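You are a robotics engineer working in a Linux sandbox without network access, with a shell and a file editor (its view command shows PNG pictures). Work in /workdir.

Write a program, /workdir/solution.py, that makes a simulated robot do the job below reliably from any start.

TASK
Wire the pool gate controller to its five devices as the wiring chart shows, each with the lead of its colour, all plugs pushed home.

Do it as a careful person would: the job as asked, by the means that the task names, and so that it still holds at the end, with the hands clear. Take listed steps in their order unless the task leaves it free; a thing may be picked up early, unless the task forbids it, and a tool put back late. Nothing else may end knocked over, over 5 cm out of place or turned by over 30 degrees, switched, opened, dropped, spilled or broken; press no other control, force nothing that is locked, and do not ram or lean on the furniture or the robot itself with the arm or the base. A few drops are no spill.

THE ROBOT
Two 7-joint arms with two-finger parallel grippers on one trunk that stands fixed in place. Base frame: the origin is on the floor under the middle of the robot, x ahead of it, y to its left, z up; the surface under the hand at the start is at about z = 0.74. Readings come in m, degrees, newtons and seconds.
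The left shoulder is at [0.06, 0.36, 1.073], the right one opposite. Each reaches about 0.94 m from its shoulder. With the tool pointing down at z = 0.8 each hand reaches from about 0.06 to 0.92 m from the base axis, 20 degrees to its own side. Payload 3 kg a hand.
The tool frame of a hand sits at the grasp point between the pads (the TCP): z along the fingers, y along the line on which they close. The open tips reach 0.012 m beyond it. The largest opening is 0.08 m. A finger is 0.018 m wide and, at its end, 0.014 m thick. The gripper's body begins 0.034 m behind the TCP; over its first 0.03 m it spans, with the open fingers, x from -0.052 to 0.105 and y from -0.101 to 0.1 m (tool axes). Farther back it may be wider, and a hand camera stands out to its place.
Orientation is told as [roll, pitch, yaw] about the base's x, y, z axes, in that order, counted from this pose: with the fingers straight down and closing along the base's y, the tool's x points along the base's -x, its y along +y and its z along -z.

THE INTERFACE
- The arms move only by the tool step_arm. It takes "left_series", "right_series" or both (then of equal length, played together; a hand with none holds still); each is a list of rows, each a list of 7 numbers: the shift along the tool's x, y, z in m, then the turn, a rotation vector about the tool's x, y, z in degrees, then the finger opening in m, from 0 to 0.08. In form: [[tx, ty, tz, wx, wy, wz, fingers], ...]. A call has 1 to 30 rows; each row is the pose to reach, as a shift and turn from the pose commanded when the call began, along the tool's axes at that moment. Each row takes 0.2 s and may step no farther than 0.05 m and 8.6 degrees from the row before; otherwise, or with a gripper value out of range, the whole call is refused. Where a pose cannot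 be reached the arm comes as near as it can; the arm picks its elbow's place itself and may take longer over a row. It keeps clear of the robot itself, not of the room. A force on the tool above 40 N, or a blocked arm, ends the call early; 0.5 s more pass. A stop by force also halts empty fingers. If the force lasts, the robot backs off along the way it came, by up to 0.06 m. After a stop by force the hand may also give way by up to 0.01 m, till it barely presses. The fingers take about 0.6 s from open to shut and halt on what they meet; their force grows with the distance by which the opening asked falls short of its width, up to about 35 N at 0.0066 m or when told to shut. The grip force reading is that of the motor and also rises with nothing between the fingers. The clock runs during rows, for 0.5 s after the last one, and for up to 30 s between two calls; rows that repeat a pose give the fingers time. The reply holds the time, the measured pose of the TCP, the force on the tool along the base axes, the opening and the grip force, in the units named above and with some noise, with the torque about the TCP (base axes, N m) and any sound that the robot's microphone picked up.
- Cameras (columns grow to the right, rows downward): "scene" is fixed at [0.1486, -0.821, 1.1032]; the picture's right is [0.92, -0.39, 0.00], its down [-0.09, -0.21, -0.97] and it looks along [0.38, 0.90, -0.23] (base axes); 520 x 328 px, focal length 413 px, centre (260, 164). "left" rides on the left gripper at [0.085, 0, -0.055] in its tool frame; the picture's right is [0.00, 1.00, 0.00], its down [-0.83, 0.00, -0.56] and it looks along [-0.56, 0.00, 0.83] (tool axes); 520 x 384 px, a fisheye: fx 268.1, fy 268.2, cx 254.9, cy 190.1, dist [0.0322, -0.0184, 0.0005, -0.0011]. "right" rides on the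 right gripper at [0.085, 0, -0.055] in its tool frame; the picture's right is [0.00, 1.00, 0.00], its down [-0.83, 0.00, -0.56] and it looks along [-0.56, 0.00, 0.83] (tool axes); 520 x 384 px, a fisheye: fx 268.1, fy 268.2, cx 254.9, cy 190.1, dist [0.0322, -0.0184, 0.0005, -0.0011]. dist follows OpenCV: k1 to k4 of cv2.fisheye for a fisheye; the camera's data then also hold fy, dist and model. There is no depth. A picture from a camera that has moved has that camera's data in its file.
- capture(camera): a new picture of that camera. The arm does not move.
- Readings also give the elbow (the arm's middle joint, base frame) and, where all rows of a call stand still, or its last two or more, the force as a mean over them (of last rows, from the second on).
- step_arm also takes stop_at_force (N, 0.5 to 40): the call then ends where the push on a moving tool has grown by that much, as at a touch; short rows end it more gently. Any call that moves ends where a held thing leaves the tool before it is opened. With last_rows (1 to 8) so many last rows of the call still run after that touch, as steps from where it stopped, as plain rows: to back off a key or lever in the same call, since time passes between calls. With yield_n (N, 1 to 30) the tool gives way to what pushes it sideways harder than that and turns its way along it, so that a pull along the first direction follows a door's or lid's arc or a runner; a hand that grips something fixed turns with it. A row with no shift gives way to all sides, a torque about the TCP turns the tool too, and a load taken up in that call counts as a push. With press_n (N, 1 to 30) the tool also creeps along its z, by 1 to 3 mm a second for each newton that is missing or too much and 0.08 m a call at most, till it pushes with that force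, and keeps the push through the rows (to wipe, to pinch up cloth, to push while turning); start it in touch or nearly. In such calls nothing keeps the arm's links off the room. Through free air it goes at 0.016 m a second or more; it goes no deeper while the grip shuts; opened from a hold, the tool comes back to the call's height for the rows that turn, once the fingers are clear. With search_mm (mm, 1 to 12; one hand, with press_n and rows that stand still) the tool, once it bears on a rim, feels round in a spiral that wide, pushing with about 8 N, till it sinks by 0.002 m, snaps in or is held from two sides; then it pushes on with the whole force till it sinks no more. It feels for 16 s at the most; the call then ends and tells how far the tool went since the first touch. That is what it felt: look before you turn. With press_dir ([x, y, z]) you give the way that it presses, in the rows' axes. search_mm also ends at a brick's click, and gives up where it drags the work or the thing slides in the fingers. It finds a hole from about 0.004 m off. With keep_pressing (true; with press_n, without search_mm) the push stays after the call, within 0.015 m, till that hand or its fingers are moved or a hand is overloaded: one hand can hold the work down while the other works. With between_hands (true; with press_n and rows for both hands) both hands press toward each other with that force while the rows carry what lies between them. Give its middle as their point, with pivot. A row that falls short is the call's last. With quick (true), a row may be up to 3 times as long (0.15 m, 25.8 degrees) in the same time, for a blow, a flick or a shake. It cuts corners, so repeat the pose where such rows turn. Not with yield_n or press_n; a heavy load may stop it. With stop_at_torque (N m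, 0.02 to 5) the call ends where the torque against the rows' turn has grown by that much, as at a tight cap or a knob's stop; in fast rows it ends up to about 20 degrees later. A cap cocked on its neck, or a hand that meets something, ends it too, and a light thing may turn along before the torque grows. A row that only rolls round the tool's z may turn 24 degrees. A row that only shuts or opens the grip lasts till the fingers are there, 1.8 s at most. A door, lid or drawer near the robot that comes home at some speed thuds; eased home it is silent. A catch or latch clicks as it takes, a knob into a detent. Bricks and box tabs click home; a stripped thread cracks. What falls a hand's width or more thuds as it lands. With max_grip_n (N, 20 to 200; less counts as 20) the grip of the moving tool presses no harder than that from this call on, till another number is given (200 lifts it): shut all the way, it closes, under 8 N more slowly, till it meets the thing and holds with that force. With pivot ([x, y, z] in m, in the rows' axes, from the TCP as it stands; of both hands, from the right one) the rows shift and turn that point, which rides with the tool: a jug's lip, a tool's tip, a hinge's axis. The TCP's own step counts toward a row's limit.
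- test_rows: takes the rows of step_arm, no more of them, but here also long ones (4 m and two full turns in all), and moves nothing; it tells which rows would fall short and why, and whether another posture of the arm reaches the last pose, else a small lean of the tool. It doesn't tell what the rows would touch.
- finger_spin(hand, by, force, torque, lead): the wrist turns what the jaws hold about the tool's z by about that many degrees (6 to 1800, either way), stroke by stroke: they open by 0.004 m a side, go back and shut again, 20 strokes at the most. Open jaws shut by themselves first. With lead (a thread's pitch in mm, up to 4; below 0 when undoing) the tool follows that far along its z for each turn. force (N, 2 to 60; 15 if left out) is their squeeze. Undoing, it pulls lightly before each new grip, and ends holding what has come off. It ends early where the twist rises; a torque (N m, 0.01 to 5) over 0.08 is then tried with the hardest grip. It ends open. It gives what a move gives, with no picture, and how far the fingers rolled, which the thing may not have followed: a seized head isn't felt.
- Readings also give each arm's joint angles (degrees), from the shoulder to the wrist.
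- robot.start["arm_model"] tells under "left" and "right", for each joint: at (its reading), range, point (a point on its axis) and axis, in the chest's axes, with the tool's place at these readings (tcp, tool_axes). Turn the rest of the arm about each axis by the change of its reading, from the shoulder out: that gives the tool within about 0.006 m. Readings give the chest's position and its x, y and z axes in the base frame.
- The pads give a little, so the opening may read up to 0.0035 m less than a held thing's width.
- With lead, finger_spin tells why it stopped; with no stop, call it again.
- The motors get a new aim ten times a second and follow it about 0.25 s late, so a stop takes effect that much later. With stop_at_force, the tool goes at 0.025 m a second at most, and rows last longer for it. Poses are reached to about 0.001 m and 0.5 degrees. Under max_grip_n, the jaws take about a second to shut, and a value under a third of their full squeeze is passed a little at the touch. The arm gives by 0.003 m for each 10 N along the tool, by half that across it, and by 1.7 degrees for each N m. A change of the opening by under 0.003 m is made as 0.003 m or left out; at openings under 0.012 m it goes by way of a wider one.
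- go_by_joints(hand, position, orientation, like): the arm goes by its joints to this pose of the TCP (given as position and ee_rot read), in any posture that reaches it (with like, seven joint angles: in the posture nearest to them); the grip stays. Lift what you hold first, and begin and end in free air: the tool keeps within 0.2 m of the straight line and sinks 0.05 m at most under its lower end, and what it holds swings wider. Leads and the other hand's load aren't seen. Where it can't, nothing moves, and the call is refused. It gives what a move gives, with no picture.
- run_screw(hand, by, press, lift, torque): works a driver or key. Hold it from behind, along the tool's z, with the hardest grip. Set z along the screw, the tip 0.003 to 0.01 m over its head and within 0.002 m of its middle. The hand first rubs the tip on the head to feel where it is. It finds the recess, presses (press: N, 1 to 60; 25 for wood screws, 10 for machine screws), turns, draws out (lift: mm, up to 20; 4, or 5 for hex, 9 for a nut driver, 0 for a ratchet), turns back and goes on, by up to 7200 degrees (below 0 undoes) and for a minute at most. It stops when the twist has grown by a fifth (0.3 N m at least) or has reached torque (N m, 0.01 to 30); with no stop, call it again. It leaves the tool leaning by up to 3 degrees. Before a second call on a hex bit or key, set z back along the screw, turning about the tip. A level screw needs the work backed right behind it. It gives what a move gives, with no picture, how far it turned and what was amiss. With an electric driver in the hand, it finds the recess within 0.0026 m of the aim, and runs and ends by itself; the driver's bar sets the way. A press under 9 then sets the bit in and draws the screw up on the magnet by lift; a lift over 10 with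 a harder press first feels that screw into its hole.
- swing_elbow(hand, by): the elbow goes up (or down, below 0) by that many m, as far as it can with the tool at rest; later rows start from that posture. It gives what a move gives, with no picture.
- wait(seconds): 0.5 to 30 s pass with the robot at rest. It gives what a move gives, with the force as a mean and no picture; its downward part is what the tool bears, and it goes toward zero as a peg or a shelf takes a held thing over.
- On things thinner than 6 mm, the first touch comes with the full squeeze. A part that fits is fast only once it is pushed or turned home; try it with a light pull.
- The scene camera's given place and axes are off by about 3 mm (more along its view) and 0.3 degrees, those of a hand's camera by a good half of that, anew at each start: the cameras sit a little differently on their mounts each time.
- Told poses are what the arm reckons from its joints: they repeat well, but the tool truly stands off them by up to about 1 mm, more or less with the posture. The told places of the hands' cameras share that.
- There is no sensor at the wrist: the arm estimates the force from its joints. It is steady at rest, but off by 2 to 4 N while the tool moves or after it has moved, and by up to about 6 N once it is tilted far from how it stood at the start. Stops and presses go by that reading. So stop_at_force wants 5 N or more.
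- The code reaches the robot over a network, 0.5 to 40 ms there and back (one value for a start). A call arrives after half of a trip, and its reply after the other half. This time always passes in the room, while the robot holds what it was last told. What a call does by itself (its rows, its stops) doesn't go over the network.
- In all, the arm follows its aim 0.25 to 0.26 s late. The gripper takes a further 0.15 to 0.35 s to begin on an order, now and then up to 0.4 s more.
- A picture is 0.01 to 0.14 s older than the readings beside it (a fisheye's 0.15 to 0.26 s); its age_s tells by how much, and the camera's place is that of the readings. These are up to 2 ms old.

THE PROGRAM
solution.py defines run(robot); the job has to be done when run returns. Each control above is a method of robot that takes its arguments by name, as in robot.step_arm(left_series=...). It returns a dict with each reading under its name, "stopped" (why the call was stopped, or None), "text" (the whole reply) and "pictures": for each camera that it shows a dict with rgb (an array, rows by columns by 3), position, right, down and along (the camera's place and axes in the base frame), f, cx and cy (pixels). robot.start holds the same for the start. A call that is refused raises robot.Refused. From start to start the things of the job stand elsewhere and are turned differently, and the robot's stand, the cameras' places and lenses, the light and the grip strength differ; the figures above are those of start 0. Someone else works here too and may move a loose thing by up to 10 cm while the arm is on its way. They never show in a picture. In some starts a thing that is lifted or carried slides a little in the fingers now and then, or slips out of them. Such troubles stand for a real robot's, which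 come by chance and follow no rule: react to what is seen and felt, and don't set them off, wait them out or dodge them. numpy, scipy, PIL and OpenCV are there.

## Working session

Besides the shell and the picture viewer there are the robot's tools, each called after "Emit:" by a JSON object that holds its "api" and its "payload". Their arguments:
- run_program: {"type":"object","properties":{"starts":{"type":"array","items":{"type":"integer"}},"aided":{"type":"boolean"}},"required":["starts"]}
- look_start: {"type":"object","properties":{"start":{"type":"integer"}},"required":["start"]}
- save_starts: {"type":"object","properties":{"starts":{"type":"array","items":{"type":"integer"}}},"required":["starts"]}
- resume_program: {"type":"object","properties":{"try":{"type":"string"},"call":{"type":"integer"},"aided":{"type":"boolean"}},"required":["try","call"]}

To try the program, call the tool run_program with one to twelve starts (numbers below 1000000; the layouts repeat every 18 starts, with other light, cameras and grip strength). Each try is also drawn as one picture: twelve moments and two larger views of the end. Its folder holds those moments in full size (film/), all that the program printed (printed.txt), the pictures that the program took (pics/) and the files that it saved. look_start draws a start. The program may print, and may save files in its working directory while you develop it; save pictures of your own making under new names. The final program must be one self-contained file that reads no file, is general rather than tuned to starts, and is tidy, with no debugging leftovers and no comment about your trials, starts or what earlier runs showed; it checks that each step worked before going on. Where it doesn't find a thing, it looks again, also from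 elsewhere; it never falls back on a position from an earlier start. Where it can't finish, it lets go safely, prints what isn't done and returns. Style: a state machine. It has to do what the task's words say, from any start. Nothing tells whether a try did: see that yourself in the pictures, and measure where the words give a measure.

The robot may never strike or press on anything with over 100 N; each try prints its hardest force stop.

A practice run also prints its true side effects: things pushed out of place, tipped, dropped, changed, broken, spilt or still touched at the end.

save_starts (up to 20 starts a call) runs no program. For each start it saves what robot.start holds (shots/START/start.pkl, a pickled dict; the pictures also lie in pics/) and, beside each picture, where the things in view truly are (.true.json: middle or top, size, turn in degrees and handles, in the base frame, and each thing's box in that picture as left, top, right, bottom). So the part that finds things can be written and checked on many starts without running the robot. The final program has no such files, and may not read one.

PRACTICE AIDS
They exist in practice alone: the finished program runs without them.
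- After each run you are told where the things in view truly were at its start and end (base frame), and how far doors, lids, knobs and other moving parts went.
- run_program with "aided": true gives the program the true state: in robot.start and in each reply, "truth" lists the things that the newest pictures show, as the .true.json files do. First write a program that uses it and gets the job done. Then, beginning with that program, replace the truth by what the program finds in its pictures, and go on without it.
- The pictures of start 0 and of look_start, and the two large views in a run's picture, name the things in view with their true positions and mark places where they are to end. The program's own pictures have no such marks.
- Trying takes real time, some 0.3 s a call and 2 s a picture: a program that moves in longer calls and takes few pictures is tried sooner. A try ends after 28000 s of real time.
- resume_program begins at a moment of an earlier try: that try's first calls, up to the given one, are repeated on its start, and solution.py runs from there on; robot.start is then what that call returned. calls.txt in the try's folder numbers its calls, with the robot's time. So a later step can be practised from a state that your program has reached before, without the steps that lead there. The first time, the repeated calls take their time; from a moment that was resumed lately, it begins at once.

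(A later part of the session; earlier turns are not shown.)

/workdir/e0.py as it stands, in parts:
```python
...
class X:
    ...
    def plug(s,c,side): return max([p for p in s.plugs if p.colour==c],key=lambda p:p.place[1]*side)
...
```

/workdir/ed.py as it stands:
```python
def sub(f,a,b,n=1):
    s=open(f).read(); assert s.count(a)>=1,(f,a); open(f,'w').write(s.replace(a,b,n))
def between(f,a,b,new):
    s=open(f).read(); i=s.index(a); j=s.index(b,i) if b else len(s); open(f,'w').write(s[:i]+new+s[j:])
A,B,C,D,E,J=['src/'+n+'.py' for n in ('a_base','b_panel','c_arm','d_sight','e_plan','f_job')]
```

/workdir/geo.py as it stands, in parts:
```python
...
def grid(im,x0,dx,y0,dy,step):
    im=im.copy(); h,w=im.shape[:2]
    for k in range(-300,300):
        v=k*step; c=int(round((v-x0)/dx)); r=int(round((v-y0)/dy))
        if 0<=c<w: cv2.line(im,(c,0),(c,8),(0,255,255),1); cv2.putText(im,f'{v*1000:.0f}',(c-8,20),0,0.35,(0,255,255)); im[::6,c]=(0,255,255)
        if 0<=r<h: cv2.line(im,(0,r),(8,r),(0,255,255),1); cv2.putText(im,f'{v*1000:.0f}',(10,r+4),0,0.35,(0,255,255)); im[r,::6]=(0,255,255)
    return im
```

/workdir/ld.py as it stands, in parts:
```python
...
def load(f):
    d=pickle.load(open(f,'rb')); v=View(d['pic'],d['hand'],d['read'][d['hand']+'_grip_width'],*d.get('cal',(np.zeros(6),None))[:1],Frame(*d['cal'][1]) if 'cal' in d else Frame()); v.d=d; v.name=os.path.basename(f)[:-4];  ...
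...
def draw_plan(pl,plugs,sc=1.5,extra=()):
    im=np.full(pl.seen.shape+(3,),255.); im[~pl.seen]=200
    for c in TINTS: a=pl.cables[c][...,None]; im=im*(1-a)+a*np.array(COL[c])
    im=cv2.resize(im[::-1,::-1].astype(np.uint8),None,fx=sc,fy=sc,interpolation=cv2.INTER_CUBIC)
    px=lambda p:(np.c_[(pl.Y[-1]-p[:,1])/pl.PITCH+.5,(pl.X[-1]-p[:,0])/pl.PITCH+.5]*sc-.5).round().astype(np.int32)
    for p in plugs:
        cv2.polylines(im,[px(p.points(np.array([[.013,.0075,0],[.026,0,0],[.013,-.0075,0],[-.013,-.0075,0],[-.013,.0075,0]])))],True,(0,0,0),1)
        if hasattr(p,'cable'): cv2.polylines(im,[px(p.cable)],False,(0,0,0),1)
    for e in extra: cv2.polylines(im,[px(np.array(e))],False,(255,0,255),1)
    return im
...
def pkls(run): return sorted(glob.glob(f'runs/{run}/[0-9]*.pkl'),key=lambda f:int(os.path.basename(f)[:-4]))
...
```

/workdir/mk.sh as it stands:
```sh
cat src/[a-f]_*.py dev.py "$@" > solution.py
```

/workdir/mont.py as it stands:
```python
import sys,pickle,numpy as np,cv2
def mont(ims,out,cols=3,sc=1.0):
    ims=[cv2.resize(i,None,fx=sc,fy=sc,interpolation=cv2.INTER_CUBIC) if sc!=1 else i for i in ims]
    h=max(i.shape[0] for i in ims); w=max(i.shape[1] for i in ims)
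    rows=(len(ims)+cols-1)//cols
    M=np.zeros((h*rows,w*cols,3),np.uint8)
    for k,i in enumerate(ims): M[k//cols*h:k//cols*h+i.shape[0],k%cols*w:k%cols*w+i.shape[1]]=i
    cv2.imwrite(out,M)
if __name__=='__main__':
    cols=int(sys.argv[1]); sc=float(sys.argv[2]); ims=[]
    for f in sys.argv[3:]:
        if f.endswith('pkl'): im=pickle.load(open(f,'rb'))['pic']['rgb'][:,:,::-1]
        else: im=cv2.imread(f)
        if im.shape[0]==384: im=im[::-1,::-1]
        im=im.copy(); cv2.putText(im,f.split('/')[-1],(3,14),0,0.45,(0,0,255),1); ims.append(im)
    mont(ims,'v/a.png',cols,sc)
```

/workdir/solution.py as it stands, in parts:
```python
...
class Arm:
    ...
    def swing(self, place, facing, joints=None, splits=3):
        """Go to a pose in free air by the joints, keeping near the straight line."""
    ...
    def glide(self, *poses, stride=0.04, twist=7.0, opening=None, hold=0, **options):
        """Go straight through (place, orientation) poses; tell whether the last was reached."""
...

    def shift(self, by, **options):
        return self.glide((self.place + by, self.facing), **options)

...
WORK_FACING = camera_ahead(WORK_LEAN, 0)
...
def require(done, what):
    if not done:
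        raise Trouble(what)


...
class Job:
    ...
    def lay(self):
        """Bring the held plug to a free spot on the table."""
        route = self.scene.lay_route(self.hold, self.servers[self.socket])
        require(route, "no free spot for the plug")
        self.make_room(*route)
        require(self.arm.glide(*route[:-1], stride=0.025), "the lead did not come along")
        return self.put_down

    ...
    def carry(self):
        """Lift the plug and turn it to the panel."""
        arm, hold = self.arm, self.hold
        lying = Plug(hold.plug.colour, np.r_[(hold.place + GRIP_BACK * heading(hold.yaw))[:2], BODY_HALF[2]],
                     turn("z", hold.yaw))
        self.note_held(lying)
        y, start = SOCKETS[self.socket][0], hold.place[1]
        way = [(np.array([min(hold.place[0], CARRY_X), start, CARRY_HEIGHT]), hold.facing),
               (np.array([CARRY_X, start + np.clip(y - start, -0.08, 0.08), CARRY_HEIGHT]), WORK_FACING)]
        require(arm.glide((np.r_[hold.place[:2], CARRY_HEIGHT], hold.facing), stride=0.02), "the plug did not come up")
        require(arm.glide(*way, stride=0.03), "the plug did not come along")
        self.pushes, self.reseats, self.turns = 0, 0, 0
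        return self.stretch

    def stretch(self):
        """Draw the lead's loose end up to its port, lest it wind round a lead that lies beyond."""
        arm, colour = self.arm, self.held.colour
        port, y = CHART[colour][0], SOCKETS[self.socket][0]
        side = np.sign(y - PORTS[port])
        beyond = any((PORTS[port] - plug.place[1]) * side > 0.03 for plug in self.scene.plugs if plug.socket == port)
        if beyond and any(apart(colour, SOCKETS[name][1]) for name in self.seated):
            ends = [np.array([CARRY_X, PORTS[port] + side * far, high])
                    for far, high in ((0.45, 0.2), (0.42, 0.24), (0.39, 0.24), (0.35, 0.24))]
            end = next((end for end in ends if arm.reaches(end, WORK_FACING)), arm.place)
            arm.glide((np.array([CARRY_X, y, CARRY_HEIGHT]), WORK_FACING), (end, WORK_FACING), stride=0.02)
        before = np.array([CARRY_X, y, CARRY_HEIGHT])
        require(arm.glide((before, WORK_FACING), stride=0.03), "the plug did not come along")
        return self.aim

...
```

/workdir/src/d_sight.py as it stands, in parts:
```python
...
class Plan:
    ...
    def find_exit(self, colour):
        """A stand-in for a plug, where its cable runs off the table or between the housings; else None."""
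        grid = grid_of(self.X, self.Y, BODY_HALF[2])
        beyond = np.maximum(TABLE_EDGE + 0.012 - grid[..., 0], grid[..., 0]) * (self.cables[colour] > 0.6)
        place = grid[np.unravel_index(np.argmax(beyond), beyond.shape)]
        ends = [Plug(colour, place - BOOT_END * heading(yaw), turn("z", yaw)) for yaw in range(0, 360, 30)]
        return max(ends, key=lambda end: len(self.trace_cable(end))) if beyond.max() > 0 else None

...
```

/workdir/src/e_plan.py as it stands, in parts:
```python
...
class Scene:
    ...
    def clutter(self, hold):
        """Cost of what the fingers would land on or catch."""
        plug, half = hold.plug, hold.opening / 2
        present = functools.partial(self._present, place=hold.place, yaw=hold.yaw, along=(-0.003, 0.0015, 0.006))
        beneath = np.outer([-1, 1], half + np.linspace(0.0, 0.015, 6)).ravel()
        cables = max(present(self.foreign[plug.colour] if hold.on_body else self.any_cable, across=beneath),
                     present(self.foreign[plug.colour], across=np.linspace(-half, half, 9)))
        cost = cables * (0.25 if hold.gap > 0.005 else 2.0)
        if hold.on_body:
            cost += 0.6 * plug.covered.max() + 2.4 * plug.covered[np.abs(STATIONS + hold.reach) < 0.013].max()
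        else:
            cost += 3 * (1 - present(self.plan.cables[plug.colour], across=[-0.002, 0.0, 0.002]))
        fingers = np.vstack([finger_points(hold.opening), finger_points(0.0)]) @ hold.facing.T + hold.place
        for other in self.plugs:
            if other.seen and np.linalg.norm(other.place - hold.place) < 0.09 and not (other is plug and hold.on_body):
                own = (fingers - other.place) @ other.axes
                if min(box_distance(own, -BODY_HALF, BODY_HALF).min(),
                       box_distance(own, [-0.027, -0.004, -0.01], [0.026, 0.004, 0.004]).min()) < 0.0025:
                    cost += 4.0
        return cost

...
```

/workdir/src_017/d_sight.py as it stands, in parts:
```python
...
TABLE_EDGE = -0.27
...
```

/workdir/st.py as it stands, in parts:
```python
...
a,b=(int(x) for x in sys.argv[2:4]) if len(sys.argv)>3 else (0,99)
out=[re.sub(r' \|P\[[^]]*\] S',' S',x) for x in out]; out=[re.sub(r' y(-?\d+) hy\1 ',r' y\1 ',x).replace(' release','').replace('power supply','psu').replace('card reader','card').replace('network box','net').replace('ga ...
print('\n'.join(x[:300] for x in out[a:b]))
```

View /workdir/v/a.png

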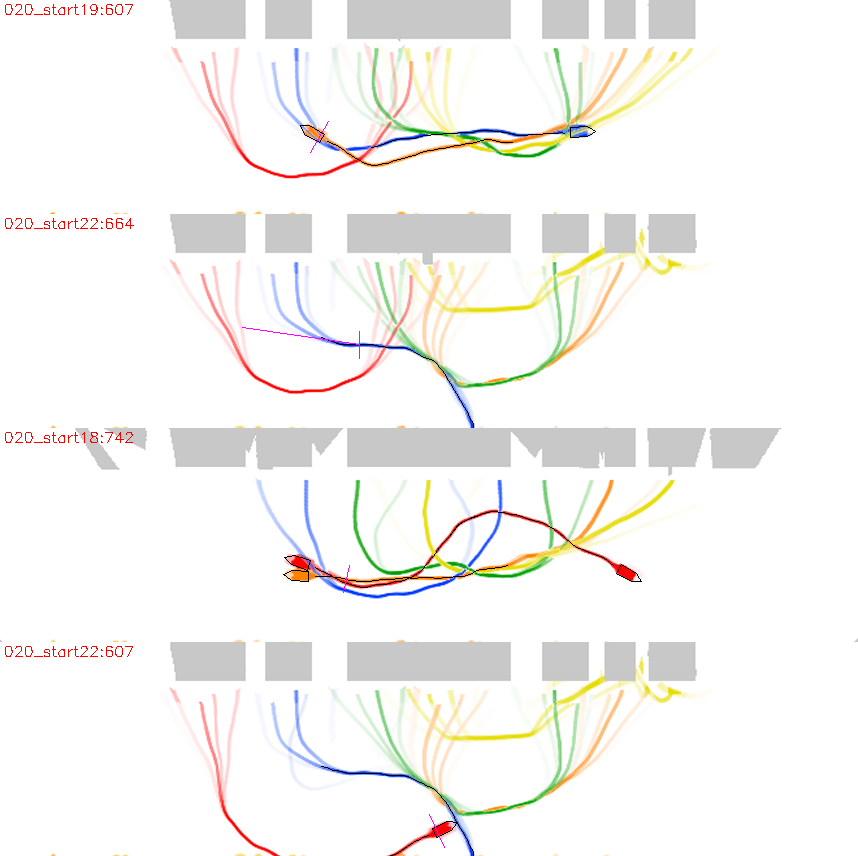

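```bash
cd /workdir; python - <<'E'
from ed import *
sub('dev2.py',"SPY=Spy","SPY=Spy")
sub('dev.py',"if hasattr(p,'cable')","if p.cable is not None"); sub('ld.py',"if hasattr(p,'cable')","if p.cable is not None")
sub('st.py',"'take a finger","'grasp a finger")
sub(D,'''        beyond = np.maximum(TABLE_EDGE + 0.012 - grid[..., 0], grid[..., 0]) * (self.cables[colour] > 0.6)
''','''        at_edge = 0.004 - np.abs(grid[..., 0] - TABLE_EDGE - 0.01)
        beyond = np.maximum(at_edge, grid[..., 0]) * (self.cables[colour] > 0.6)
''')
sub(E,'0.6 * plug.covered.max() + 2.4 *','0.6 * plug.covered.max() + 3.4 *')
E
for p in "020_start18 533" "020_start18 634" "020_start19 381" "020_start18 418"; do set -- $p; echo == $p; grep -B2 "^$2 t=" runs/$1/log.txt | sed "s/the force on the tool//; s/'stops so far[^']*'//" | cut -c1-330; done; grep -h "POP\|^[0-9]* !" runs/020_*/story.txt | cut -d' ' -f2- | sort | uniq -c
```

```text
== 020_start18 533
  took 393] y-32 reach8 hy-32 l35 g2 o28 c0.0 w 0.0143
532 t=737 step right [0.4758, -0.3396, 0.8342] [0.0, 34.8, 148.0] F [0.8, 1.8, 0.9] w 0.0143 [-117, -18, 120, 147, -123, 8, -18]  [] 2.9s
533 t=739 step right [0.4869, -0.3269, 0.8346] [0.6, 34.9, 176.0] F [-0.1, -0.1, 0.9] w 0.0143 [-160, -12, 164, 144, -164, 10, -7]  [] 3.3s
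== 020_start18 634
  took 420] y-77 reach8 hy-77 l35 g2 o28 c0.0 w 0.0143
633 t=873 step right [0.3788, -0.3637, 0.8341] [0.0, 34.9, 102.8] F [-0.5, 2.7, 0.0] w 0.0143 [-107, 3, 115, 164, -72, 39, -28]  [] 3.7s
634 t=876 step right [0.4845, -0.3265, 0.8353] [0.8, 35.0, 176.5] F [-0.2, 0.3, -0.1] w 0.0143 [-159, -11, 163, 144, -164, 10, -8]  [] 4.9s
== 020_start19 381
  took 5] y-100 reach8 hy-100 l35 g6 o28 c0.4 w 0.0144
380 t=505 step right [0.57, -0.0959, 0.8348] [0.1, 35.0, 80.2] F [0.9, 1.1, -0.2] w 0.007 [-10, 57, 57, 96, -63, 93, -12]   3.0s
381 t=505 step right [0.5702, -0.0956, 0.8353] [0.0, 35.0, 80.2] F [1.3, 1.0, -0.1] w 0.0 [-10, 57, 57, 96, -63, 94, -12] stopped in row 1 (right hand): the held thing left the tool; the commanded pose is now the measured one ['stopped in row 1 (right hand): the held thing left the tool; the commanded pose is now the measured on
== 020_start18 418
417 t=584 step left [0.4895, 0.1001, 0.7901] [-0.1, 35.1, -99.3] F [1.2, -0.6, 0.5] w 0.0022 [-13, 52, 58, 117, -72, 83, -13]  [] 1.9s
  took  133] y81 reach83 hy81 l35 g1 o14 c0.5 w 0.0022
418 t=586 step left [0.4033, 0.1661, 0.7898] [0.0, 34.9, -79.7] F [1.7, 0.8, 1.0] w 0.0021 [-26, 46, 62, 133, -63, 79, 4]  ['heard: pop', ] 5.8s
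      1   POP in lay
      1   POP in stretch
      1 ! aim the plug has slipped out
      3 ! carry the plug did not come along
      6 ! take a finger came down on something
      1 ! take the jaws closed on nothing
      2 ! take the plug is not where it was
```

```bash
cd /workdir; python - <<'E'
from ed import *
sub(C,'''    def shift(self, by''','''    def tow(self, *poses):
        """Glide through poses with a lead in the jaws; where a joint runs out, swing to the last one."""
        return self.glide(*poses, stride=0.025) or (not self.reply["stopped"] and self.swing(*poses[-1]))

    def shift(self, by''')
sub(J,'require(self.arm.glide(*route[:-1], stride=0.025),','require(self.arm.tow(*route[:-1]),')
sub(J,'require(arm.glide(*way, stride=0.03), "the plug did not come along")','require(arm.tow(*way), "the plug did not come along")')
sub(J,'require(arm.glide((before, WORK_FACING), stride=0.03), "the plug','require(arm.tow((before, WORK_FACING)), "the plug')
E
sh mk.sh dev2.py; python -c "import solution"; python -m pyflakes solution.py 2>/dev/null | head
```

```text
(no output)
```

Emit:
{"api": "run_program", "payload": {"starts": [24,25,27,28,30,31,32,33,34,35,36,44]}}

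```text
start 24: the program ran to its end; ended at 1370 s after 1003 calls; force stops 0; side effects: none; picture: runs/026_start24/film.png
truly, at the start (base frame, m): blue gate lead middle [0.55, 0.268, 0.746]; blue plug middle [0.577, 0.552, 0.747], turned 33.0 degrees; blue plug middle [0.566, -0.018, 0.747], turned -177.0 degrees; red gate lead middle [0.605, 0.161, 0.743]; red plug middle [0.602, 0.444, 0.747], turned 5.0 degrees; red plug middle [0.583, -0.119, 0.747], turned -179.0 degrees; green gate lead middle [0.425, 0.219, 0.743]; green plug middle [0.437, 0.507, 0.747], turned -2.0 degrees; green plug middle [0.414, -0.069, 0.747], turned 178.0 degrees; orange gate lead middle [0.56, 0.187, 0.745]; orange plug middle [0.472, 0.336, 0.747], turned 100.0 degrees; orange plug middle [0.638, -0.021, 0.748], turned -136.0 degrees; yellow gate lead middle [0.52, 0.152, 0.744]; yellow plug middle [0.584, 0.427, 0.747], turned -11.0 degrees; yellow plug middle [0.475, -0.127, 0.747], turned 173.0 degrees
truly, at the end (base frame, m): blue gate lead middle [0.563, 0.211, 0.766]; blue plug middle [0.642, 0.365, 0.79], turned 90.0 degrees; blue plug middle [0.642, 0.061, 0.79], turned 90.0 degrees; red gate lead middle [0.524, 0.355, 0.758]; red plug middle [0.641, 0.485, 0.79], turned -90.0 degrees; red plug middle [0.64, 0.194, 0.79], turned -86.0 degrees; green gate lead middle [0.556, 0.122, 0.768]; green plug middle [0.643, 0.24, 0.79], turned -90.0 degrees; green plug middle [0.643, -0.06, 0.79], turned -90.0 degrees; orange gate lead middle [0.581, 0.056, 0.771]; orange plug middle [0.641, 0.105, 0.79], turned -119.0 degrees; orange plug middle [0.641, -0.144, 0.79], turned -92.0 degrees; yellow gate lead middle [0.553, -0.018, 0.757]; yellow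 plug middle [0.642, 0.15, 0.79], turned -91.0 degrees; yellow plug middle [0.642, -0.224, 0.79], turned -91.0 degrees
All ten plugs are home.
actions 37 calls 1003 clock 1370.0

start 25: the program ran to its end; ended at 1070 s after 798 calls; force stops 0; side effects: none; picture: runs/026_start25/film.png
truly, at the start (base frame, m): blue gate lead middle [0.599, 0.211, 0.743]; blue plug middle [0.64, 0.496, 0.747], turned -12.0 degrees; blue plug middle [0.559, -0.074, 0.747], turned 169.0 degrees; red gate lead middle [0.643, 0.105, 0.743]; red plug middle [0.636, 0.391, 0.747], turned 2.0 degrees; red plug middle [0.651, -0.18, 0.747], turned -178.0 degrees; green gate lead middle [0.497, 0.068, 0.743]; green plug middle [0.471, 0.354, 0.747], turned 5.0 degrees; green plug middle [0.524, -0.219, 0.747], turned -175.0 degrees; orange gate lead middle [0.575, 0.133, 0.743]; orange plug middle [0.584, 0.418, 0.747], turned -2.0 degrees; orange plug middle [0.566, -0.153, 0.747], turned 175.0 degrees; yellow gate lead middle [0.547, 0.269, 0.743]; yellow plug middle [0.579, 0.555, 0.747], turned -6.0 degrees; yellow plug middle [0.515, -0.016, 0.747], turned 174.0 degrees
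truly, at the end (base frame, m): blue gate lead middle [0.619, 0.269, 0.772]; blue plug middle [0.692, 0.365, 0.79], turned 90.0 degrees; blue plug middle [0.692, 0.061, 0.79], turned 88.0 degrees; red gate lead middle [0.616, 0.274, 0.779]; red plug middle [0.69, 0.484, 0.79], turned -23.0 degrees; red plug middle [0.69, 0.195, 0.79], turned -89.0 degrees; green gate lead middle [0.594, 0.079, 0.763]; green plug middle [0.693, 0.24, 0.79], turned -90.0 degrees; green plug middle [0.693, -0.06, 0.79], turned -90.0 degrees; orange gate lead middle [0.616, 0.048, 0.764]; orange plug middle [0.69, 0.105, 0.79], turned -91.0 degrees; orange plug middle [0.69, -0.145, 0.79], turned -91.0 degrees; yellow gate lead middle [0.637, 0.011, 0.775]; yellow plug middle [0.692, 0.15, 0.79], turned -90.0 degrees; yellow plug middle [0.692, -0.224, 0.79], turned -93.0 degrees
grasp: the jaws closed on nothing
carry: the plug did not come along
carry: the plug did not come up
stretch: the plug did not come along
reseat: the jaws closed on nothing
All ten plugs are home.
actions 31 calls 798 clock 1070.4

start 27: the program ran to its end; ended at 841 s after 593 calls; force stops 0; side effects: none; picture: runs/026_start27/film.png
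truly, at the start (base frame, m): blue gate lead middle [0.609, 0.024, 0.744]; blue plug middle [0.586, 0.31, 0.747], turned -5.0 degrees; blue plug middle [0.639, -0.262, 0.747], turned -175.0 degrees; red gate lead middle [0.68, -0.075, 0.743]; red plug middle [0.646, 0.209, 0.748], turned 18.0 degrees; red plug middle [0.684, -0.36, 0.747], turned 179.0 degrees; green gate lead middle [0.529, -0.025, 0.743]; green plug middle [0.531, 0.263, 0.747], turned 0.0 degrees; green plug middle [0.527, -0.313, 0.747], turned 180.0 degrees; orange gate lead middle [0.688, 0.213, 0.743]; orange plug middle [0.735, 0.494, 0.747], turned -10.0 degrees; orange plug middle [0.668, -0.07, 0.747], turned -177.0 degrees; yellow gate lead middle [0.596, 0.11, 0.743]; yellow plug middle [0.616, 0.396, 0.747], turned -3.0 degrees; yellow plug middle [0.574, -0.176, 0.747], turned 176.0 degrees
truly, at the end (base frame, m): blue gate lead middle [0.627, 0.088, 0.759]; blue plug middle [0.742, 0.265, 0.79], turned -90.0 degrees; blue plug middle [0.742, -0.04, 0.79], turned -89.0 degrees; red gate lead middle [0.611, 0.227, 0.759]; red plug middle [0.741, 0.385, 0.79], turned -90.0 degrees; red plug middle [0.741, 0.095, 0.79], turned -90.0 degrees; green gate lead middle [0.627, -0.017, 0.758]; green plug middle [0.743, 0.14, 0.79], turned -90.0 degrees; green plug middle [0.743, -0.16, 0.79], turned -90.0 degrees; orange gate lead middle [0.627, -0.069, 0.76]; orange plug middle [0.741, 0.005, 0.79], turned -91.0 degrees; orange plug middle [0.74, -0.244, 0.79], turned -93.0 degrees; yellow gate lead middle [0.627, -0.131, 0.761]; yellow plug middle [0.742, 0.049, 0.79], turned -88.0 degrees; yellow plug middle [0.742, -0.325, 0.79], turned -91.0 degrees
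grasp: a finger came down on something
All ten plugs are home.
actions 22 calls 593 clock 841.1

start 28: the program ran to its end; ended at 765 s after 544 calls; force stops 0; side effects: none; picture: runs/026_start28/film.png
truly, at the start (base frame, m): blue gate lead middle [0.503, 0.146, 0.743]; blue plug middle [0.503, 0.433, 0.747], turned 0.0 degrees; blue plug middle [0.481, -0.14, 0.747], turned 169.0 degrees; red gate lead middle [0.55, 0.036, 0.743]; red plug middle [0.581, 0.319, 0.747], turned -3.0 degrees; red plug middle [0.507, -0.245, 0.747], turned 173.0 degrees; green gate lead middle [0.429, 0.007, 0.743]; green plug middle [0.433, 0.295, 0.747], turned -1.0 degrees; green plug middle [0.427, -0.281, 0.747], turned 179.0 degrees; orange gate lead middle [0.544, 0.171, 0.744]; orange plug middle [0.55, 0.453, 0.747], turned 1.0 degrees; orange plug middle [0.565, -0.108, 0.748], turned -173.0 degrees; yellow gate lead middle [0.448, 0.124, 0.743]; yellow plug middle [0.44, 0.411, 0.747], turned 2.0 degrees; yellow plug middle [0.456, -0.164, 0.747], turned -178.0 degrees
truly, at the end (base frame, m): blue gate lead middle [0.511, 0.117, 0.76]; blue plug middle [0.642, 0.265, 0.79], turned -90.0 degrees; blue plug middle [0.64, -0.039, 0.789], turned -90.0 degrees; red gate lead middle [0.51, 0.239, 0.76]; red plug middle [0.641, 0.385, 0.79], turned -18.0 degrees; red plug middle [0.64, 0.095, 0.791], turned 176.0 degrees; green gate lead middle [0.517, -0.006, 0.759]; green plug middle [0.643, 0.14, 0.79], turned -90.0 degrees; green plug middle [0.643, -0.16, 0.79], turned -90.0 degrees; orange gate lead middle [0.513, -0.095, 0.759]; orange plug middle [0.64, 0.006, 0.789], turned -91.0 degrees; orange plug middle [0.641, -0.245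, 0.789], turned -90.0 degrees; yellow gate lead middle [0.525, -0.141, 0.765]; yellow plug middle [0.642, 0.05, 0.79], turned -90.0 degrees; yellow plug middle [0.642, -0.325, 0.79], turned -90.0 degrees
All ten plugs are home.
actions 16 calls 544 clock 764.9

start 30: the program ran to its end; ended at 1229 s after 919 calls; force stops 0; side effects: none; picture: runs/026_start30/film.png
truly, at the start (base frame, m): blue gate lead middle [0.507, 0.017, 0.743]; blue plug middle [0.507, 0.304, 0.747], turned 0.0 degrees; blue plug middle [0.507, -0.271, 0.747], turned -180.0 degrees; red gate lead middle [0.612, -0.01, 0.743]; red plug middle [0.593, 0.275, 0.747], turned 0.0 degrees; red plug middle [0.632, -0.295, 0.747], turned -176.0 degrees; green gate lead middle [0.466, -0.066, 0.744]; green plug middle [0.446, 0.219, 0.747], turned 4.0 degrees; green plug middle [0.475, -0.353, 0.747], turned -178.0 degrees; orange gate lead middle [0.586, -0.13, 0.743]; orange plug middle [0.632, 0.15, 0.748], turned -23.0 degrees; orange plug middle [0.57, -0.415, 0.747], turned 177.0 degrees; yellow gate lead middle [0.476, 0.088, 0.744]; yellow plug middle [0.483, 0.375, 0.747], turned -2.0 degrees; yellow plug middle [0.447, -0.192, 0.748], turned 160.0 degrees
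truly, at the end (base frame, m): blue gate lead middle [0.514, 0.026, 0.758]; blue plug middle [0.642, 0.165, 0.79], turned -90.0 degrees; blue plug middle [0.643, -0.14, 0.79], turned -90.0 degrees; red gate lead middle [0.543, 0.094, 0.762]; red plug middle [0.64, 0.285, 0.79], turned -90.0 degrees; red plug middle [0.641, -0.005, 0.79], turned -90.0 degrees; green gate lead middle [0.533, -0.109, 0.759]; green plug middle [0.643, 0.04, 0.79], turned -90.0 degrees; green plug middle [0.643, -0.26, 0.79], turned -90.0 degrees; orange gate lead middle [0.532, -0.187, 0.761]; orange plug middle [0.64, -0.094, 0.79], turned -91.0 degrees; orange plug middle [0.64, -0.345, 0.789], turned -91.0 degrees; yellow gate lead middle [0.533, -0.229, 0.761]; yellow plug middle [0.642, -0.05, 0.79], turned -90.0 degrees; yellow plug middle [0.642, -0.424, 0.79], turned -91.0 degrees
lay: the lead did not come along
reseat: the jaws closed on nothing
All ten plugs are home.
actions 26 calls 919 clock 1229.2

start 31: the program ran to its end; ended at 931 s after 671 calls; force stops 0; side effects: none; picture: runs/026_start31/film.png
truly, at the start (base frame, m): blue gate lead middle [0.649, 0.065, 0.743]; blue plug middle [0.634, 0.351, 0.747], turned 4.0 degrees; blue plug middle [0.664, -0.221, 0.747], turned -177.0 degrees; red gate lead middle [0.666, -0.021, 0.744]; red plug middle [0.625, 0.261, 0.748], turned 12.0 degrees; red plug middle [0.692, -0.304, 0.747], turned -176.0 degrees; green gate lead middle [0.467, -0.093, 0.743]; green plug middle [0.472, 0.195, 0.747], turned -1.0 degrees; green plug middle [0.464, -0.381, 0.747], turned 179.0 degrees; orange gate lead middle [0.595, -0.093, 0.743]; orange plug middle [0.655, 0.186, 0.748], turned -16.0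 degrees; orange plug middle [0.538, -0.373, 0.747], turned 168.0 degrees; yellow gate lead middle [0.501, 0.055, 0.743]; yellow plug middle [0.471, 0.341, 0.747], turned 6.0 degrees; yellow plug middle [0.531, -0.231, 0.747], turned -174.0 degrees
truly, at the end (base frame, m): blue gate lead middle [0.597, 0.067, 0.762]; blue plug middle [0.692, 0.215, 0.79], turned -90.0 degrees; blue plug middle [0.692, -0.089, 0.79], turned -91.0 degrees; red gate lead middle [0.566, 0.211, 0.763]; red plug middle [0.69, 0.045, 0.791], turned 156.0 degrees; green gate lead middle [0.571, -0.082, 0.759]; green plug middle [0.693, 0.09, 0.79], turned -90.0 degrees; green plug middle [0.693, -0.21, 0.79], turned -90.0 degrees; orange gate lead middle [0.596, -0.142, 0.762]; orange plug middle [0.691, -0.044, 0.79], turned -91.0 degrees; orange plug middle [0.691, -0.294, 0.79], turned -91.0 degrees; yellow gate lead middle [0.576, -0.186, 0.762]; yellow plug middle [0.692, 0.0, 0.79], turned -90.0 degrees; yellow plug middle [0.692, -0.374, 0.79], turned -91.0 degrees
All ten plugs are home.
actions 21 calls 671 clock 930.7

start 32: the program ran to its end; ended at 870 s after 635 calls; force stops 0; side effects: none; picture: runs/026_start32/film.png
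truly, at the start (base frame, m): blue gate lead middle [0.554, 0.143, 0.743]; blue plug middle [0.53, 0.429, 0.747], turned 1.0 degrees; blue plug middle [0.584, -0.143, 0.747], turned -175.0 degrees; red gate lead middle [0.522, -0.068, 0.743]; red plug middle [0.567, 0.208, 0.747], turned -22.0 degrees; red plug middle [0.503, -0.352, 0.747], turned 175.0 degrees; green gate lead middle [0.382, -0.081, 0.743]; green plug middle [0.37, 0.207, 0.747], turned 3.0 degrees; green plug middle [0.396, -0.368, 0.747], turned -177.0 degrees; orange gate lead middle [0.541, 0.032, 0.745]; orange plug middle [0.568, 0.311, 0.747], turned -12.0 degrees; orange plug middle [0.496, -0.247, 0.747], turned 172.0 degrees; yellow gate lead middle [0.398, 0.02, 0.743]; yellow plug middle [0.387, 0.307, 0.747], turned 2.0 degrees; yellow plug middle [0.407, -0.268, 0.747], turned -178.0 degrees
truly, at the end (base frame, m): blue gate lead middle [0.505, 0.058, 0.77]; blue plug middle [0.592, 0.215, 0.79], turned 90.0 degrees; blue plug middle [0.592, -0.089, 0.79], turned 89.0 degrees; red gate lead middle [0.482, 0.148, 0.76]; red plug middle [0.591, 0.045, 0.79], turned 33.0 degrees; green gate lead middle [0.471, -0.059, 0.766]; green plug middle [0.593, 0.09, 0.79], turned -89.0 degrees; green plug middle [0.593, -0.21, 0.79], turned -91.0 degrees; orange gate lead middle [0.48, -0.12, 0.759]; orange plug middle [0.59, -0.044, 0.79], turned -93.0 degrees; orange plug middle [0.591, -0.294, 0.79], turned -91.0 degrees; yellow gate lead middle [0.476, -0.186, 0.761]; yellow plug middle [0.592, 0.0, 0.79], turned -90.0 degrees; yellow plug middle [0.592, -0.374, 0.79], turned -91.0 degrees
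grasp: the jaws closed on nothing
All ten plugs are home.
actions 19 calls 635 clock 870.0

start 33: the program ran to its end; ended at 1033 s after 712 calls; force stops 2, the hardest at 40 N; side effects: none; picture: runs/026_start33/film.png
truly, at the start (base frame, m): blue gate lead middle [0.598, 0.113, 0.743]; blue plug middle [0.638, 0.397, 0.748], turned -17.0 degrees; blue plug middle [0.575, -0.174, 0.747], turned 175.0 degrees; red gate lead middle [0.682, 0.084, 0.743]; red plug middle [0.713, 0.368, 0.747], turned -6.0 degrees; red plug middle [0.651, -0.2, 0.747], turned 174.0 degrees; green gate lead middle [0.536, 0.129, 0.743]; green plug middle [0.547, 0.416, 0.747], turned -2.0 degrees; green plug middle [0.527, -0.159, 0.747], turned 178.0 degrees; orange gate lead middle [0.617, 0.22, 0.743]; orange plug middle [0.61, 0.505, 0.747], turned -1.0 degrees; orange plug middle [0.625, -0.066, 0.747], turned -178.0 degrees; yellow gate lead middle [0.654, 0.284, 0.743]; yellow plug middle [0.65, 0.571, 0.747], turned 1.0 degrees; yellow plug middle [0.657, -0.004, 0.747], turned -179.0 degrees
truly, at the end (base frame, m): blue gate lead middle [0.664, 0.243, 0.768]; blue plug middle [0.742, 0.365, 0.79], turned -90.0 degrees; blue plug middle [0.742, 0.06, 0.791], turned -90.0 degrees; red gate lead middle [0.612, 0.351, 0.759]; red plug middle [0.741, 0.485, 0.79], turned -90.0 degrees; red plug middle [0.74, 0.195, 0.791], turned -90.0 degrees; green gate lead middle [0.627, 0.1, 0.755]; green plug middle [0.743, 0.24, 0.79], turned -90.0 degrees; green plug middle [0.743, -0.06, 0.79], turned -90.0 degrees; orange gate lead middle [0.637, 0.032, 0.759]; orange plug middle [0.741, 0.105, 0.79], turned -91.0 degrees; orange plug middle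 [0.74, -0.144, 0.79], turned -92.0 degrees; yellow gate lead middle [0.633, -0.024, 0.761]; yellow plug middle [0.742, 0.15, 0.79], turned -90.0 degrees; yellow plug middle [0.743, -0.224, 0.79], turned -90.0 degrees
aim: the plug has slipped out
carry: the plug did not come up
aim: the plug has slipped out
All ten plugs are home.
actions 26 calls 712 clock 1033.1

start 34: the program ran to its end; ended at 1645 s after 1206 calls; force stops 1, the hardest at 40 N; side effects: none; picture: runs/026_start34/film.png
truly, at the start (base frame, m): blue gate lead middle [0.65, 0.164, 0.743]; blue plug middle [0.617, 0.45, 0.747], turned 8.0 degrees; blue plug middle [0.706, -0.117, 0.747], turned -162.0 degrees; red gate lead middle [0.675, -0.058, 0.744]; red plug middle [0.678, 0.225, 0.747], turned -7.0 degrees; red plug middle [0.695, -0.342, 0.747], turned -177.0 degrees; green gate lead middle [0.521, 0.038, 0.743]; green plug middle [0.52, 0.326, 0.747], turned 0.0 degrees; green plug middle [0.524, -0.25, 0.747], turned -180.0 degrees; orange gate lead middle [0.736, 0.151, 0.743]; orange plug middle [0.733, 0.436, 0.747], turned 1.0 degrees; orange plug middle [0.738, -0.135, 0.747], turned -179.0 degrees; yellow gate lead middle [0.59, 0.034, 0.743]; yellow plug middle [0.576, 0.321, 0.747], turned 3.0 degrees; yellow plug middle [0.604, -0.253, 0.747], turned -177.0 degrees
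truly, at the end (base frame, m): blue gate lead middle [0.617, 0.132, 0.765]; blue plug middle [0.742, 0.265, 0.79], turned -90.0 degrees; blue plug middle [0.742, -0.039, 0.79], turned -90.0 degrees; red gate lead middle [0.64, 0.186, 0.766]; red plug middle [0.74, 0.385, 0.79], turned 18.0 degrees; red plug middle [0.74, 0.095, 0.791], turned -171.0 degrees; green gate lead middle [0.623, 0.001, 0.755]; green plug middle [0.743, 0.14, 0.79], turned -90.0 degrees; green plug middle [0.743, -0.16, 0.79], turned -90.0 degrees; orange gate lead middle [0.629, -0.064, 0.764]; orange plug middle [0.741, 0.005, 0.79], turned -91.0 degrees; orange plug middle [0.739, -0.244, 0.79], turned -92.0 degrees; yellow gate lead middle [0.631, -0.121, 0.762]; yellow plug middle [0.742, 0.05, 0.79], turned -89.0 degrees; yellow plug middle [0.742, -0.324, 0.79], turned -92.0 degrees
carry: the plug did not come up
grasp: the jaws closed on nothing
take: the plug is not where it seemed to be
take: the plug is not where it seemed to be
carry: the plug did not come along
All ten plugs are home.
actions 41 calls 1206 clock 1645.3

start 35: the program ran to its end; ended at 1337 s after 939 calls; force stops 3, the hardest at 57 N; side effects: none; picture: runs/026_start35/film.png
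truly, at the start (base frame, m): blue gate lead middle [0.483, 0.047, 0.743]; blue plug middle [0.493, 0.323, 0.747], turned -24.0 degrees; blue plug middle [0.505, -0.237, 0.747], turned 180.0 degrees; red gate lead middle [0.633, 0.127, 0.743]; red plug middle [0.641, 0.413, 0.747], turned -2.0 degrees; red plug middle [0.626, -0.158, 0.747], turned 178.0 degrees; green gate lead middle [0.416, -0.012, 0.743]; green plug middle [0.425, 0.276, 0.747], turned -2.0 degrees; green plug middle [0.408, -0.3, 0.747], turned 178.0 degrees; orange gate lead middle [0.564, 0.14, 0.743]; orange plug middle [0.599, 0.423, 0.747], turned -7.0 degrees; orange plug middle [0.528, -0.144, 0.747], turned 173.0 degrees; yellow gate lead middle [0.494, 0.197, 0.744]; yellow plug middle [0.521, 0.482, 0.747], turned -5.0 degrees; yellow plug middle [0.485, -0.088, 0.747], turned 180.0 degrees
truly, at the end (base frame, m): blue gate lead middle [0.537, 0.07, 0.765]; blue plug middle [0.64, 0.265, 0.789], turned -90.0 degrees; blue plug middle [0.642, -0.04, 0.79], turned -90.0 degrees; red gate lead middle [0.511, 0.241, 0.759]; red plug middle [0.64, 0.385, 0.791], turned -90.0 degrees; red plug middle [0.641, 0.095, 0.79], turned -90.0 degrees; green gate lead middle [0.532, -0.014, 0.763]; green plug middle [0.642, 0.14, 0.789], turned -90.0 degrees; green plug middle [0.643, -0.16, 0.79], turned -90.0 degrees; orange gate lead middle [0.554, -0.089, 0.77]; orange plug middle [0.641, 0.005, 0.79], turned 90.0 degrees; orange plug middle [0.64, -0.244, 0.79], turned -93.0 degrees; yellow gate lead middle [0.541, -0.106, 0.772]; yellow plug middle [0.642, 0.051, 0.79], turned -91.0 degrees; yellow plug middle [0.642, -0.324, 0.79], turned -93.0 degrees
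reseat: the jaws closed on nothing
grasp: the jaws closed on nothing
Not plugged in: blue lead at card reader
actions 36 calls 938 clock 1336.5

start 36: the program ran to its end; ended at 1166 s after 846 calls; force stops 1, the hardest at 40 N; side effects: none; picture: runs/026_start36/film.png
truly, at the start (base frame, m): blue gate lead middle [0.571, 0.082, 0.743]; blue plug middle [0.593, 0.368, 0.747], turned -5.0 degrees; blue plug middle [0.548, -0.203, 0.748], turned 178.0 degrees; red gate lead middle [0.504, 0.004, 0.744]; red plug middle [0.542, 0.286, 0.747], turned -7.0 degrees; red plug middle [0.487, -0.28, 0.747], turned 170.0 degrees; green gate lead middle [0.377, 0.017, 0.743]; green plug middle [0.356, 0.304, 0.747], turned 4.0 degrees; green plug middle [0.399, -0.271, 0.747], turned -176.0 degrees; orange gate lead middle [0.53, 0.013, 0.743]; orange plug middle [0.455, 0.285, 0.747], turned 24.0 degrees; orange plug middle [0.567, -0.268, 0.747], turned -174.0 degrees; yellow gate lead middle [0.529, 0.202, 0.744]; yellow plug middle [0.464, 0.479, 0.747], turned 16.0 degrees; yellow plug middle [0.587, -0.074, 0.747], turned 178.0 degrees
truly, at the end (base frame, m): blue gate lead middle [0.466, 0.116, 0.758]; blue plug middle [0.592, 0.265, 0.79], turned -90.0 degrees; blue plug middle [0.592, -0.039, 0.79], turned -91.0 degrees; red gate lead middle [0.475, 0.217, 0.767]; red plug middle [0.59, 0.385, 0.791], turned 90.0 degrees; red plug middle [0.59, 0.095, 0.789], turned -90.0 degrees; green gate lead middle [0.486, 0.01, 0.756]; green plug middle [0.593, 0.14, 0.79], turned -90.0 degrees; green plug middle [0.593, -0.16, 0.79], turned -90.0 degrees; orange gate lead middle [0.462, -0.099, 0.757]; orange plug middle [0.59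, 0.005, 0.789], turned -90.0 degrees; orange plug middle [0.591, -0.245, 0.789], turned -90.0 degrees; yellow gate lead middle [0.516, -0.101, 0.77]; yellow plug middle [0.592, 0.051, 0.79], turned -91.0 degrees; yellow plug middle [0.592, -0.324, 0.79], turned -94.0 degrees
lay: the lead did not come along
All ten plugs are home.
actions 23 calls 846 clock 1166.1

start 44: the program ran to its end; ended at 1054 s after 713 calls; force stops 2, the hardest at 40 N; side effects: none; picture: runs/026_start44/film.png
truly, at the start (base frame, m): blue gate lead middle [0.556, 0.0, 0.743]; blue plug middle [0.556, 0.288, 0.747], turned 0.0 degrees; blue plug middle [0.556, -0.287, 0.747], turned -180.0 degrees; red gate lead middle [0.637, -0.174, 0.743]; red plug middle [0.658, 0.111, 0.747], turned 0.0 degrees; red plug middle [0.616, -0.459, 0.747], turned 176.0 degrees; green gate lead middle [0.48, -0.044, 0.743]; green plug middle [0.485, 0.244, 0.747], turned -1.0 degrees; green plug middle [0.476, -0.332, 0.747], turned 179.0 degrees; orange gate lead middle [0.623, 0.034, 0.743]; orange plug middle [0.598, 0.319, 0.747], turned 5.0 degrees; orange plug middle [0.652, -0.25, 0.748], turned -171.0 degrees; yellow gate lead middle [0.647, 0.103, 0.744]; yellow plug middle [0.633, 0.389, 0.747], turned 1.0 degrees; yellow plug middle [0.611, -0.163, 0.747], turned 140.0 degrees
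truly, at the end (base frame, m): blue gate lead middle [0.574, -0.012, 0.76]; blue plug middle [0.692, 0.165, 0.789], turned -88.0 degrees; blue plug middle [0.693, -0.14, 0.79], turned -90.0 degrees; red gate lead middle [0.561, 0.135, 0.759]; red plug middle [0.69, 0.285, 0.791], turned -90.0 degrees; red plug middle [0.691, -0.005, 0.79], turned -89.0 degrees; green gate lead middle [0.575, -0.118, 0.759]; green plug middle [0.693, 0.04, 0.79], turned -90.0 degrees; green plug middle [0.693, -0.26, 0.79], turned -90.0 degrees; orange gate lead middle [0.575, -0.172, 0.763]; orange plug middle [0.691, -0.095, 0.79], turned -91.0 degrees; orange plug middle [0.691, -0.344, 0.79], turned -91.0 degrees; yellow gate lead middle [0.578, -0.225, 0.763]; yellow plug middle [0.692, -0.05, 0.789], turned -90.0 degrees; yellow plug middle [0.693, -0.424, 0.79], turned -91.0 degrees
aim: the plug has slipped out
grasp: the jaws closed on nothing
grasp: the jaws closed on nothing
carry: the plug did not come up
All ten plugs are home.
actions 27 calls 713 clock 1053.8
```

```bash
cd /workdir; ls runs/026_start28 | grep -v pkl | grep -v plan; ls runs/026_start28/film | head -30; python st.py 026_start28 | cut -c1-250; echo; python st.py 026_start35 | tail -26
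```

```text
calls.txt
film
film.png
log.txt
pics
printed.txt
solution.py
story.txt
00_0s.png
01_41s.png
02_65s.png
03_101s.png
04_139s.png
05_176s.png
06_261s.png
07_324s.png
08_451s.png
09_618s.png
10_687s.png
11_765s.png
43#0 move r orange>gate at[-89, -158] y-82 reach47 hy-62 o18 c0.5 |53 laid [-193. -34.] -80
67#1 move l orange>STRIKE at[-104, 404] y94 hy-86 c0.5 |76 laid [-171. 432.] -100
91#2 move l red>psu at[-73, 269] y87 reach59 hy57 o18 c0.6 w2 |100 laid [-158. 230.] 100
114#3 IN r green>exit at[-227, -329] y-91 c0.0 |127 S g-0.3 =1
146#4 IN r orange>gate at[-186, -95] y-62 g6 c0.4 |159 |P[-1.7 -0.9 4.3] |168 ease 7 g4.4 =1 g4.4 R |180 ease 1 S g0.1 =2
198#5 IN l orange>STRIKE at[-165, 211] y92 g6 c0.4 |211 S g-0.6 =3
234#6 IN l blue>card at[-151, 381] y90 c0.0 |247 S g-0.2 =4
266#7 IN l green>EXIT at[-221, 229] y92 g6 c0.4 |279 S g0.2 =5
297#8 IN r blue>READER at[-172, -182] y-94 g6 c1.0 |310 [3.6 0. 0.4] |P[-4.4 0.1 -1.2] |319 ease 7 g5.8 =5 g5.8 R |337 ease 7 g2.2 =6
353#9 IN r yellow>net at[-199, -214] y-88 g6 c0.4 |366 [-0.9 0. -3.9] S g-0.4 =7
386#10 move r red>POWER at[-149, -259] y-110 reach47 hy48 c1.3 |396 laid [-207. -214.] 80
412#11 IN l yellow>NETWORK at[-215, 89] y89 o22 c0.1 |425 S g0.3 =8
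443#12 IN l red>psu at[-183, 273] y76 c0.0 |454 stretched |457 S g-0.3 =9
477#13 IN r red>POWER at[-116, -22] y-59 g6 c1.0 |492 |P[-2.4 -1.3 3.1] |495 ease 1 S g0.2 =10 g-0.4 g-0.2 g0.1 g0.1 g0.2 g-0.3 g2.2 g-0.1 g0.1 g-0.4 |540 inspect finish 10

132#4 IN r green>exit at[-247, -348] y-91 c0.0 |145 S g0.9 =1
164#5 IN l green>EXIT at[-230, 211] y89 g6 c0.4 |177 S g0.5 =2
195#6 move r orange>gate at[-128, -222] y-94 reach59 hy-99 o14 c0.4 |204 laid [-205. -162.] -100
218#7 IN r orange>gate at[-196, -220] y-88 c0.0 |231 |P[-3. -1.8 3. ] |234 ease 1 S g0.9 =3
252#8 IN l blue>card at[-177, 200] y4 c0.6 |266 |P[-6.1 -0.3 0.7] |275 ease 7 back_off |279 |P[-5.1 1. 0.9] |288 ease 7 g3.9 =3 g3.6 |299 ! reseat the jaws closed on nothing
313#9 move r orange>STRIKE at[20, 154] y7 reach203 hy29 l42 c2.1 |318 replan None
318#10 move r orange>STRIKE at[-6, 260] y94 reach299 hy26 l42 o29 c2.6 doubt blue |324 ! grasp the jaws closed on nothing
338#11 move r orange>STRIKE at[-9, 196] y103 reach299 hy53 o14 c2.2 |348 drew [-155. -260.]
364#12 move r orange>STRIKE at[-49, 21] y110 reach215 hy32 l42 o14 c3.7 |374 drew [-199. -327.] |374 POP in draw g3.0 |385 inspect reseat 2 g3.0 R |398 ease 7 g0.8 =3 g0.8 gNone g1.1 |423 inspect survey 2
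435#13 rake right
454#14 rake right
473#15 move r orange>STRIKE at[-102, -134] y101 hy-71 o32 c0.7 |482 laid [-214. -108.] -80
516#16 IN l orange>STRIKE at[-215, -98] y103 o22 c0.1 doubt green blue |531 S g0.1 =3
554#17 move r yellow>net at[-169, -137] y-91 reach83 hy-81 o18 c0.7 |559 replan 1.9
559#18 move r green>exit at[-130, -309] y-0 reach47 hy12 o14 c2.4 doubt yellow |571 laid [-146. -210.] -40
585#19 move r green>exit at[-108, -206] y23 reach95 hy13 o14 c1.4 |595 drew [-215. -94.]
630#20 IN r green>exit at[-188, -189] y4 c0.0 doubt blue |643 |P[-7.4 -0.5 4.2] |652 ease 7 g9.5 =3 g9.4 R |670 ease 7 g7.2 =3 g7.3 R |682 ease 1 S g1.1 =4
699#21 IN l yellow>NETWORK at[-145, 435] y87 c0.0 |712 S g0.8 =5
730#22 IN r blue>READER at[-157, -273] y-89 c0.0 |743 S g0.4 =6
761#23 move r red>POWER at[-109, -168] y-60 reach131 hy-55 o14 c1.5 |771 drew [-215. -11.]
785#24 move r yellow>net at[-169, -132] y-88 reach-4 hy-104 g6 o29 c1.1 |789 replan 4.4
789#25 IN l red>psu at[-221, 366] y53 c0.0 |802 stretched |805 S g1.0 =7
824#26 IN r yellow>net at[-167, -122] y-86 g6 c0.4 |837 |P[-6.3 -1.4 1.4] |841 ease 2 S g0.8 =8
879#27 move l red>POWER at[-177, -92] y-99 UNSEEN reach143 hy-76 o14 c1.6 doubt red blue |889 drew [-136. 163.]
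904#28 IN l red>POWER at[-105, 49] y-46 g6 c0.4 |918 S g0.5 =9
936#29 finish
```

```bash
cd /workdir; cat > lg.py <<'E'
import sys,re
run,a,b=sys.argv[1],int(sys.argv[2]),int(sys.argv[3]); on=False
for l in open(f'runs/{run}/log.txt'):
    m=re.match(r'(\d+) ',l)
    if m: on=a<=int(m[1])<=b
    if not on: continue
    l=re.sub(r"'stops so far[^']*',? ?","",l.rstrip()); l=re.sub(r' t=\d+',"",l); l=re.sub(r' [\d.]+s$','',l)
    if len(sys.argv)<5: l=re.sub(r'\[-?\d+(, -?\d+){6}\]','',l)
    l=re.sub(r"\['stopped in.*","",l).replace('the force on the tool','F').replace('; the commanded pose is now the measured one','').replace('step ','').replace('(the readings are from after the stop)','')
    print(l[:int(sys.argv[4]) if len(sys.argv)>4 else 200])
E
python lg.py 026_start35 262 299; python - <<'E'
from ld import *
print(load(pkls('026_start35')[20]).d['cal'][1])
E
```

```text
262 left [0.5389, 0.2664, 0.8347] [-0.1, 35.0, 179.9] F [0.9, -1.7, -1.6] w 0.0142   
263 left [0.5389, 0.2666, 0.8348] [-0.1, 35.0, 180.0] F [1.2, -1.7, -2.1] w 0.0142   
264 left [0.5989, 0.2667, 0.7985] [-0.1, 34.9, 179.9] F [1.2, -0.6, -0.3] w 0.0142   
266 capture left
  aim [ 0.9  0.8 -2. ] push
267 left [0.6162, 0.2655, 0.7991] [-0.1, 34.9, 179.4] F [1.1, -1.5, -1.1] w 0.0142   
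268 left [0.6256, 0.2653, 0.7998] [-0.2, 34.3, 179.6] F [0.3, -0.6, -0.8] w 0.0142  stopped in row 5 (left hand): it sank and bears again, or is held from two sides ['the left tool went since the firs
  push [-6.1 -0.3  0.7]
269 left [0.626, 0.2652, 0.7997] [-0.1, 34.4, 179.5] F [-22.6, 1.7, 3.7] w 0.0142   
270 left [0.626, 0.2651, 0.7987] [-0.1, 35.4, 179.2] F [-23.0, 1.9, 9.1] w 0.0142   
271 left [0.6261, 0.2652, 0.7983] [0.2, 35.2, 179.1] F [-22.0, -1.4, 10.9] w 0.0142   
272 left [0.6261, 0.2654, 0.798] [0.2, 35.3, 179.2] F [-20.4, 0.3, 10.8] w 0.0142   
273 left [0.6263, 0.2653, 0.7983] [-0.1, 34.6, 179.0] F [-20.4, 0.1, 5.7] w 0.0142   
275 capture left
  ease 7  back_off
276 left [0.6083, 0.2665, 0.7958] [-0.1, 34.6, 179.3] F [2.7, -1.5, -0.7] w 0.0142   
277 left [0.599, 0.2651, 0.7997] [-0.2, 35.1, 179.3] F [3.0, -1.1, -1.2] w 0.0142   
279 capture left
  aim [ 0.1  0.3 -0.1] push
280 left [0.6154, 0.2656, 0.7989] [-0.1, 35.1, 178.8] F [0.7, -0.9, -0.8] w 0.0142   
281 left [0.6265, 0.2663, 0.8002] [0.3, 32.9, 178.5] F [-1.6, -0.8, 0.7] w 0.0142  stopped in row 5 (left hand): it sank and bears again, or is held from two sides ['the left tool went since the first
  push [-5.1  1.   0.9]
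282 left [0.6271, 0.2657, 0.7989] [0.3, 34.5, 179.2] F [-23.1, 2.5, 3.7] w 0.0142   
283 left [0.6274, 0.2652, 0.7981] [-0.4, 35.5, 179.0] F [-21.3, 2.1, 8.2] w 0.0142   
284 left [0.6276, 0.2655, 0.7981] [0.1, 35.0, 178.7] F [-19.8, -0.2, 9.2] w 0.0142   
285 left [0.6279, 0.2652, 0.7979] [0.2, 35.2, 179.2] F [-19.5, -1.0, 9.7] w 0.0142   
286 left [0.628, 0.2654, 0.7984] [-0.1, 34.6, 178.9] F [-21.5, -0.2, 6.2] w 0.0142   
288 capture left
  ease 7  release
289 left [0.628, 0.2653, 0.7984] [-0.1, 34.6, 179.0] F [1.6, -1.4, -0.2] w 0.0262   
290 left [0.5848, 0.2689, 0.8369] [0.0, 35.0, -179.9] F [0.2, -0.2, 0.4] w 0.0262   
291 left [0.5786, 0.2659, 0.8392] [0.0, 35.0, -179.9] F [1.3, -0.2, 0.5] w 0.0502   
293 capture left
    gap card reader 3.9
  release reseat 3
294 left [0.5776, 0.2659, 0.8392] [0.0, 35.0, -179.9] F [0.9, -0.4, 0.9] w 0.0502   
296 capture left
    gap card reader 3.6
297 left [0.6169, 0.2665, 0.8292] [0.1, 35.0, -179.9] F [1.1, 0.4, -0.3] w 0.0262   
298 left [0.6219, 0.2657, 0.8169] [0.3, 35.2, 180.0] F [0.4, -1.7, 2.8] w 0.0263  stopped in row 5 (left hand): F changed by as much as was asked; the commanded pose now lies on the row's line, as far
299 left [0.6217, 0.267, 0.8169] [-0.3, 35.2, 179.7] F [0.2, -1.3, 3.8] w 0.0   
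! reseat the jaws closed on nothing
(np.float64(0.6541713679412811), np.float64(0.051206576571831225), np.float64(0.7401325587765641), np.float64(0.009238414921080537))
```

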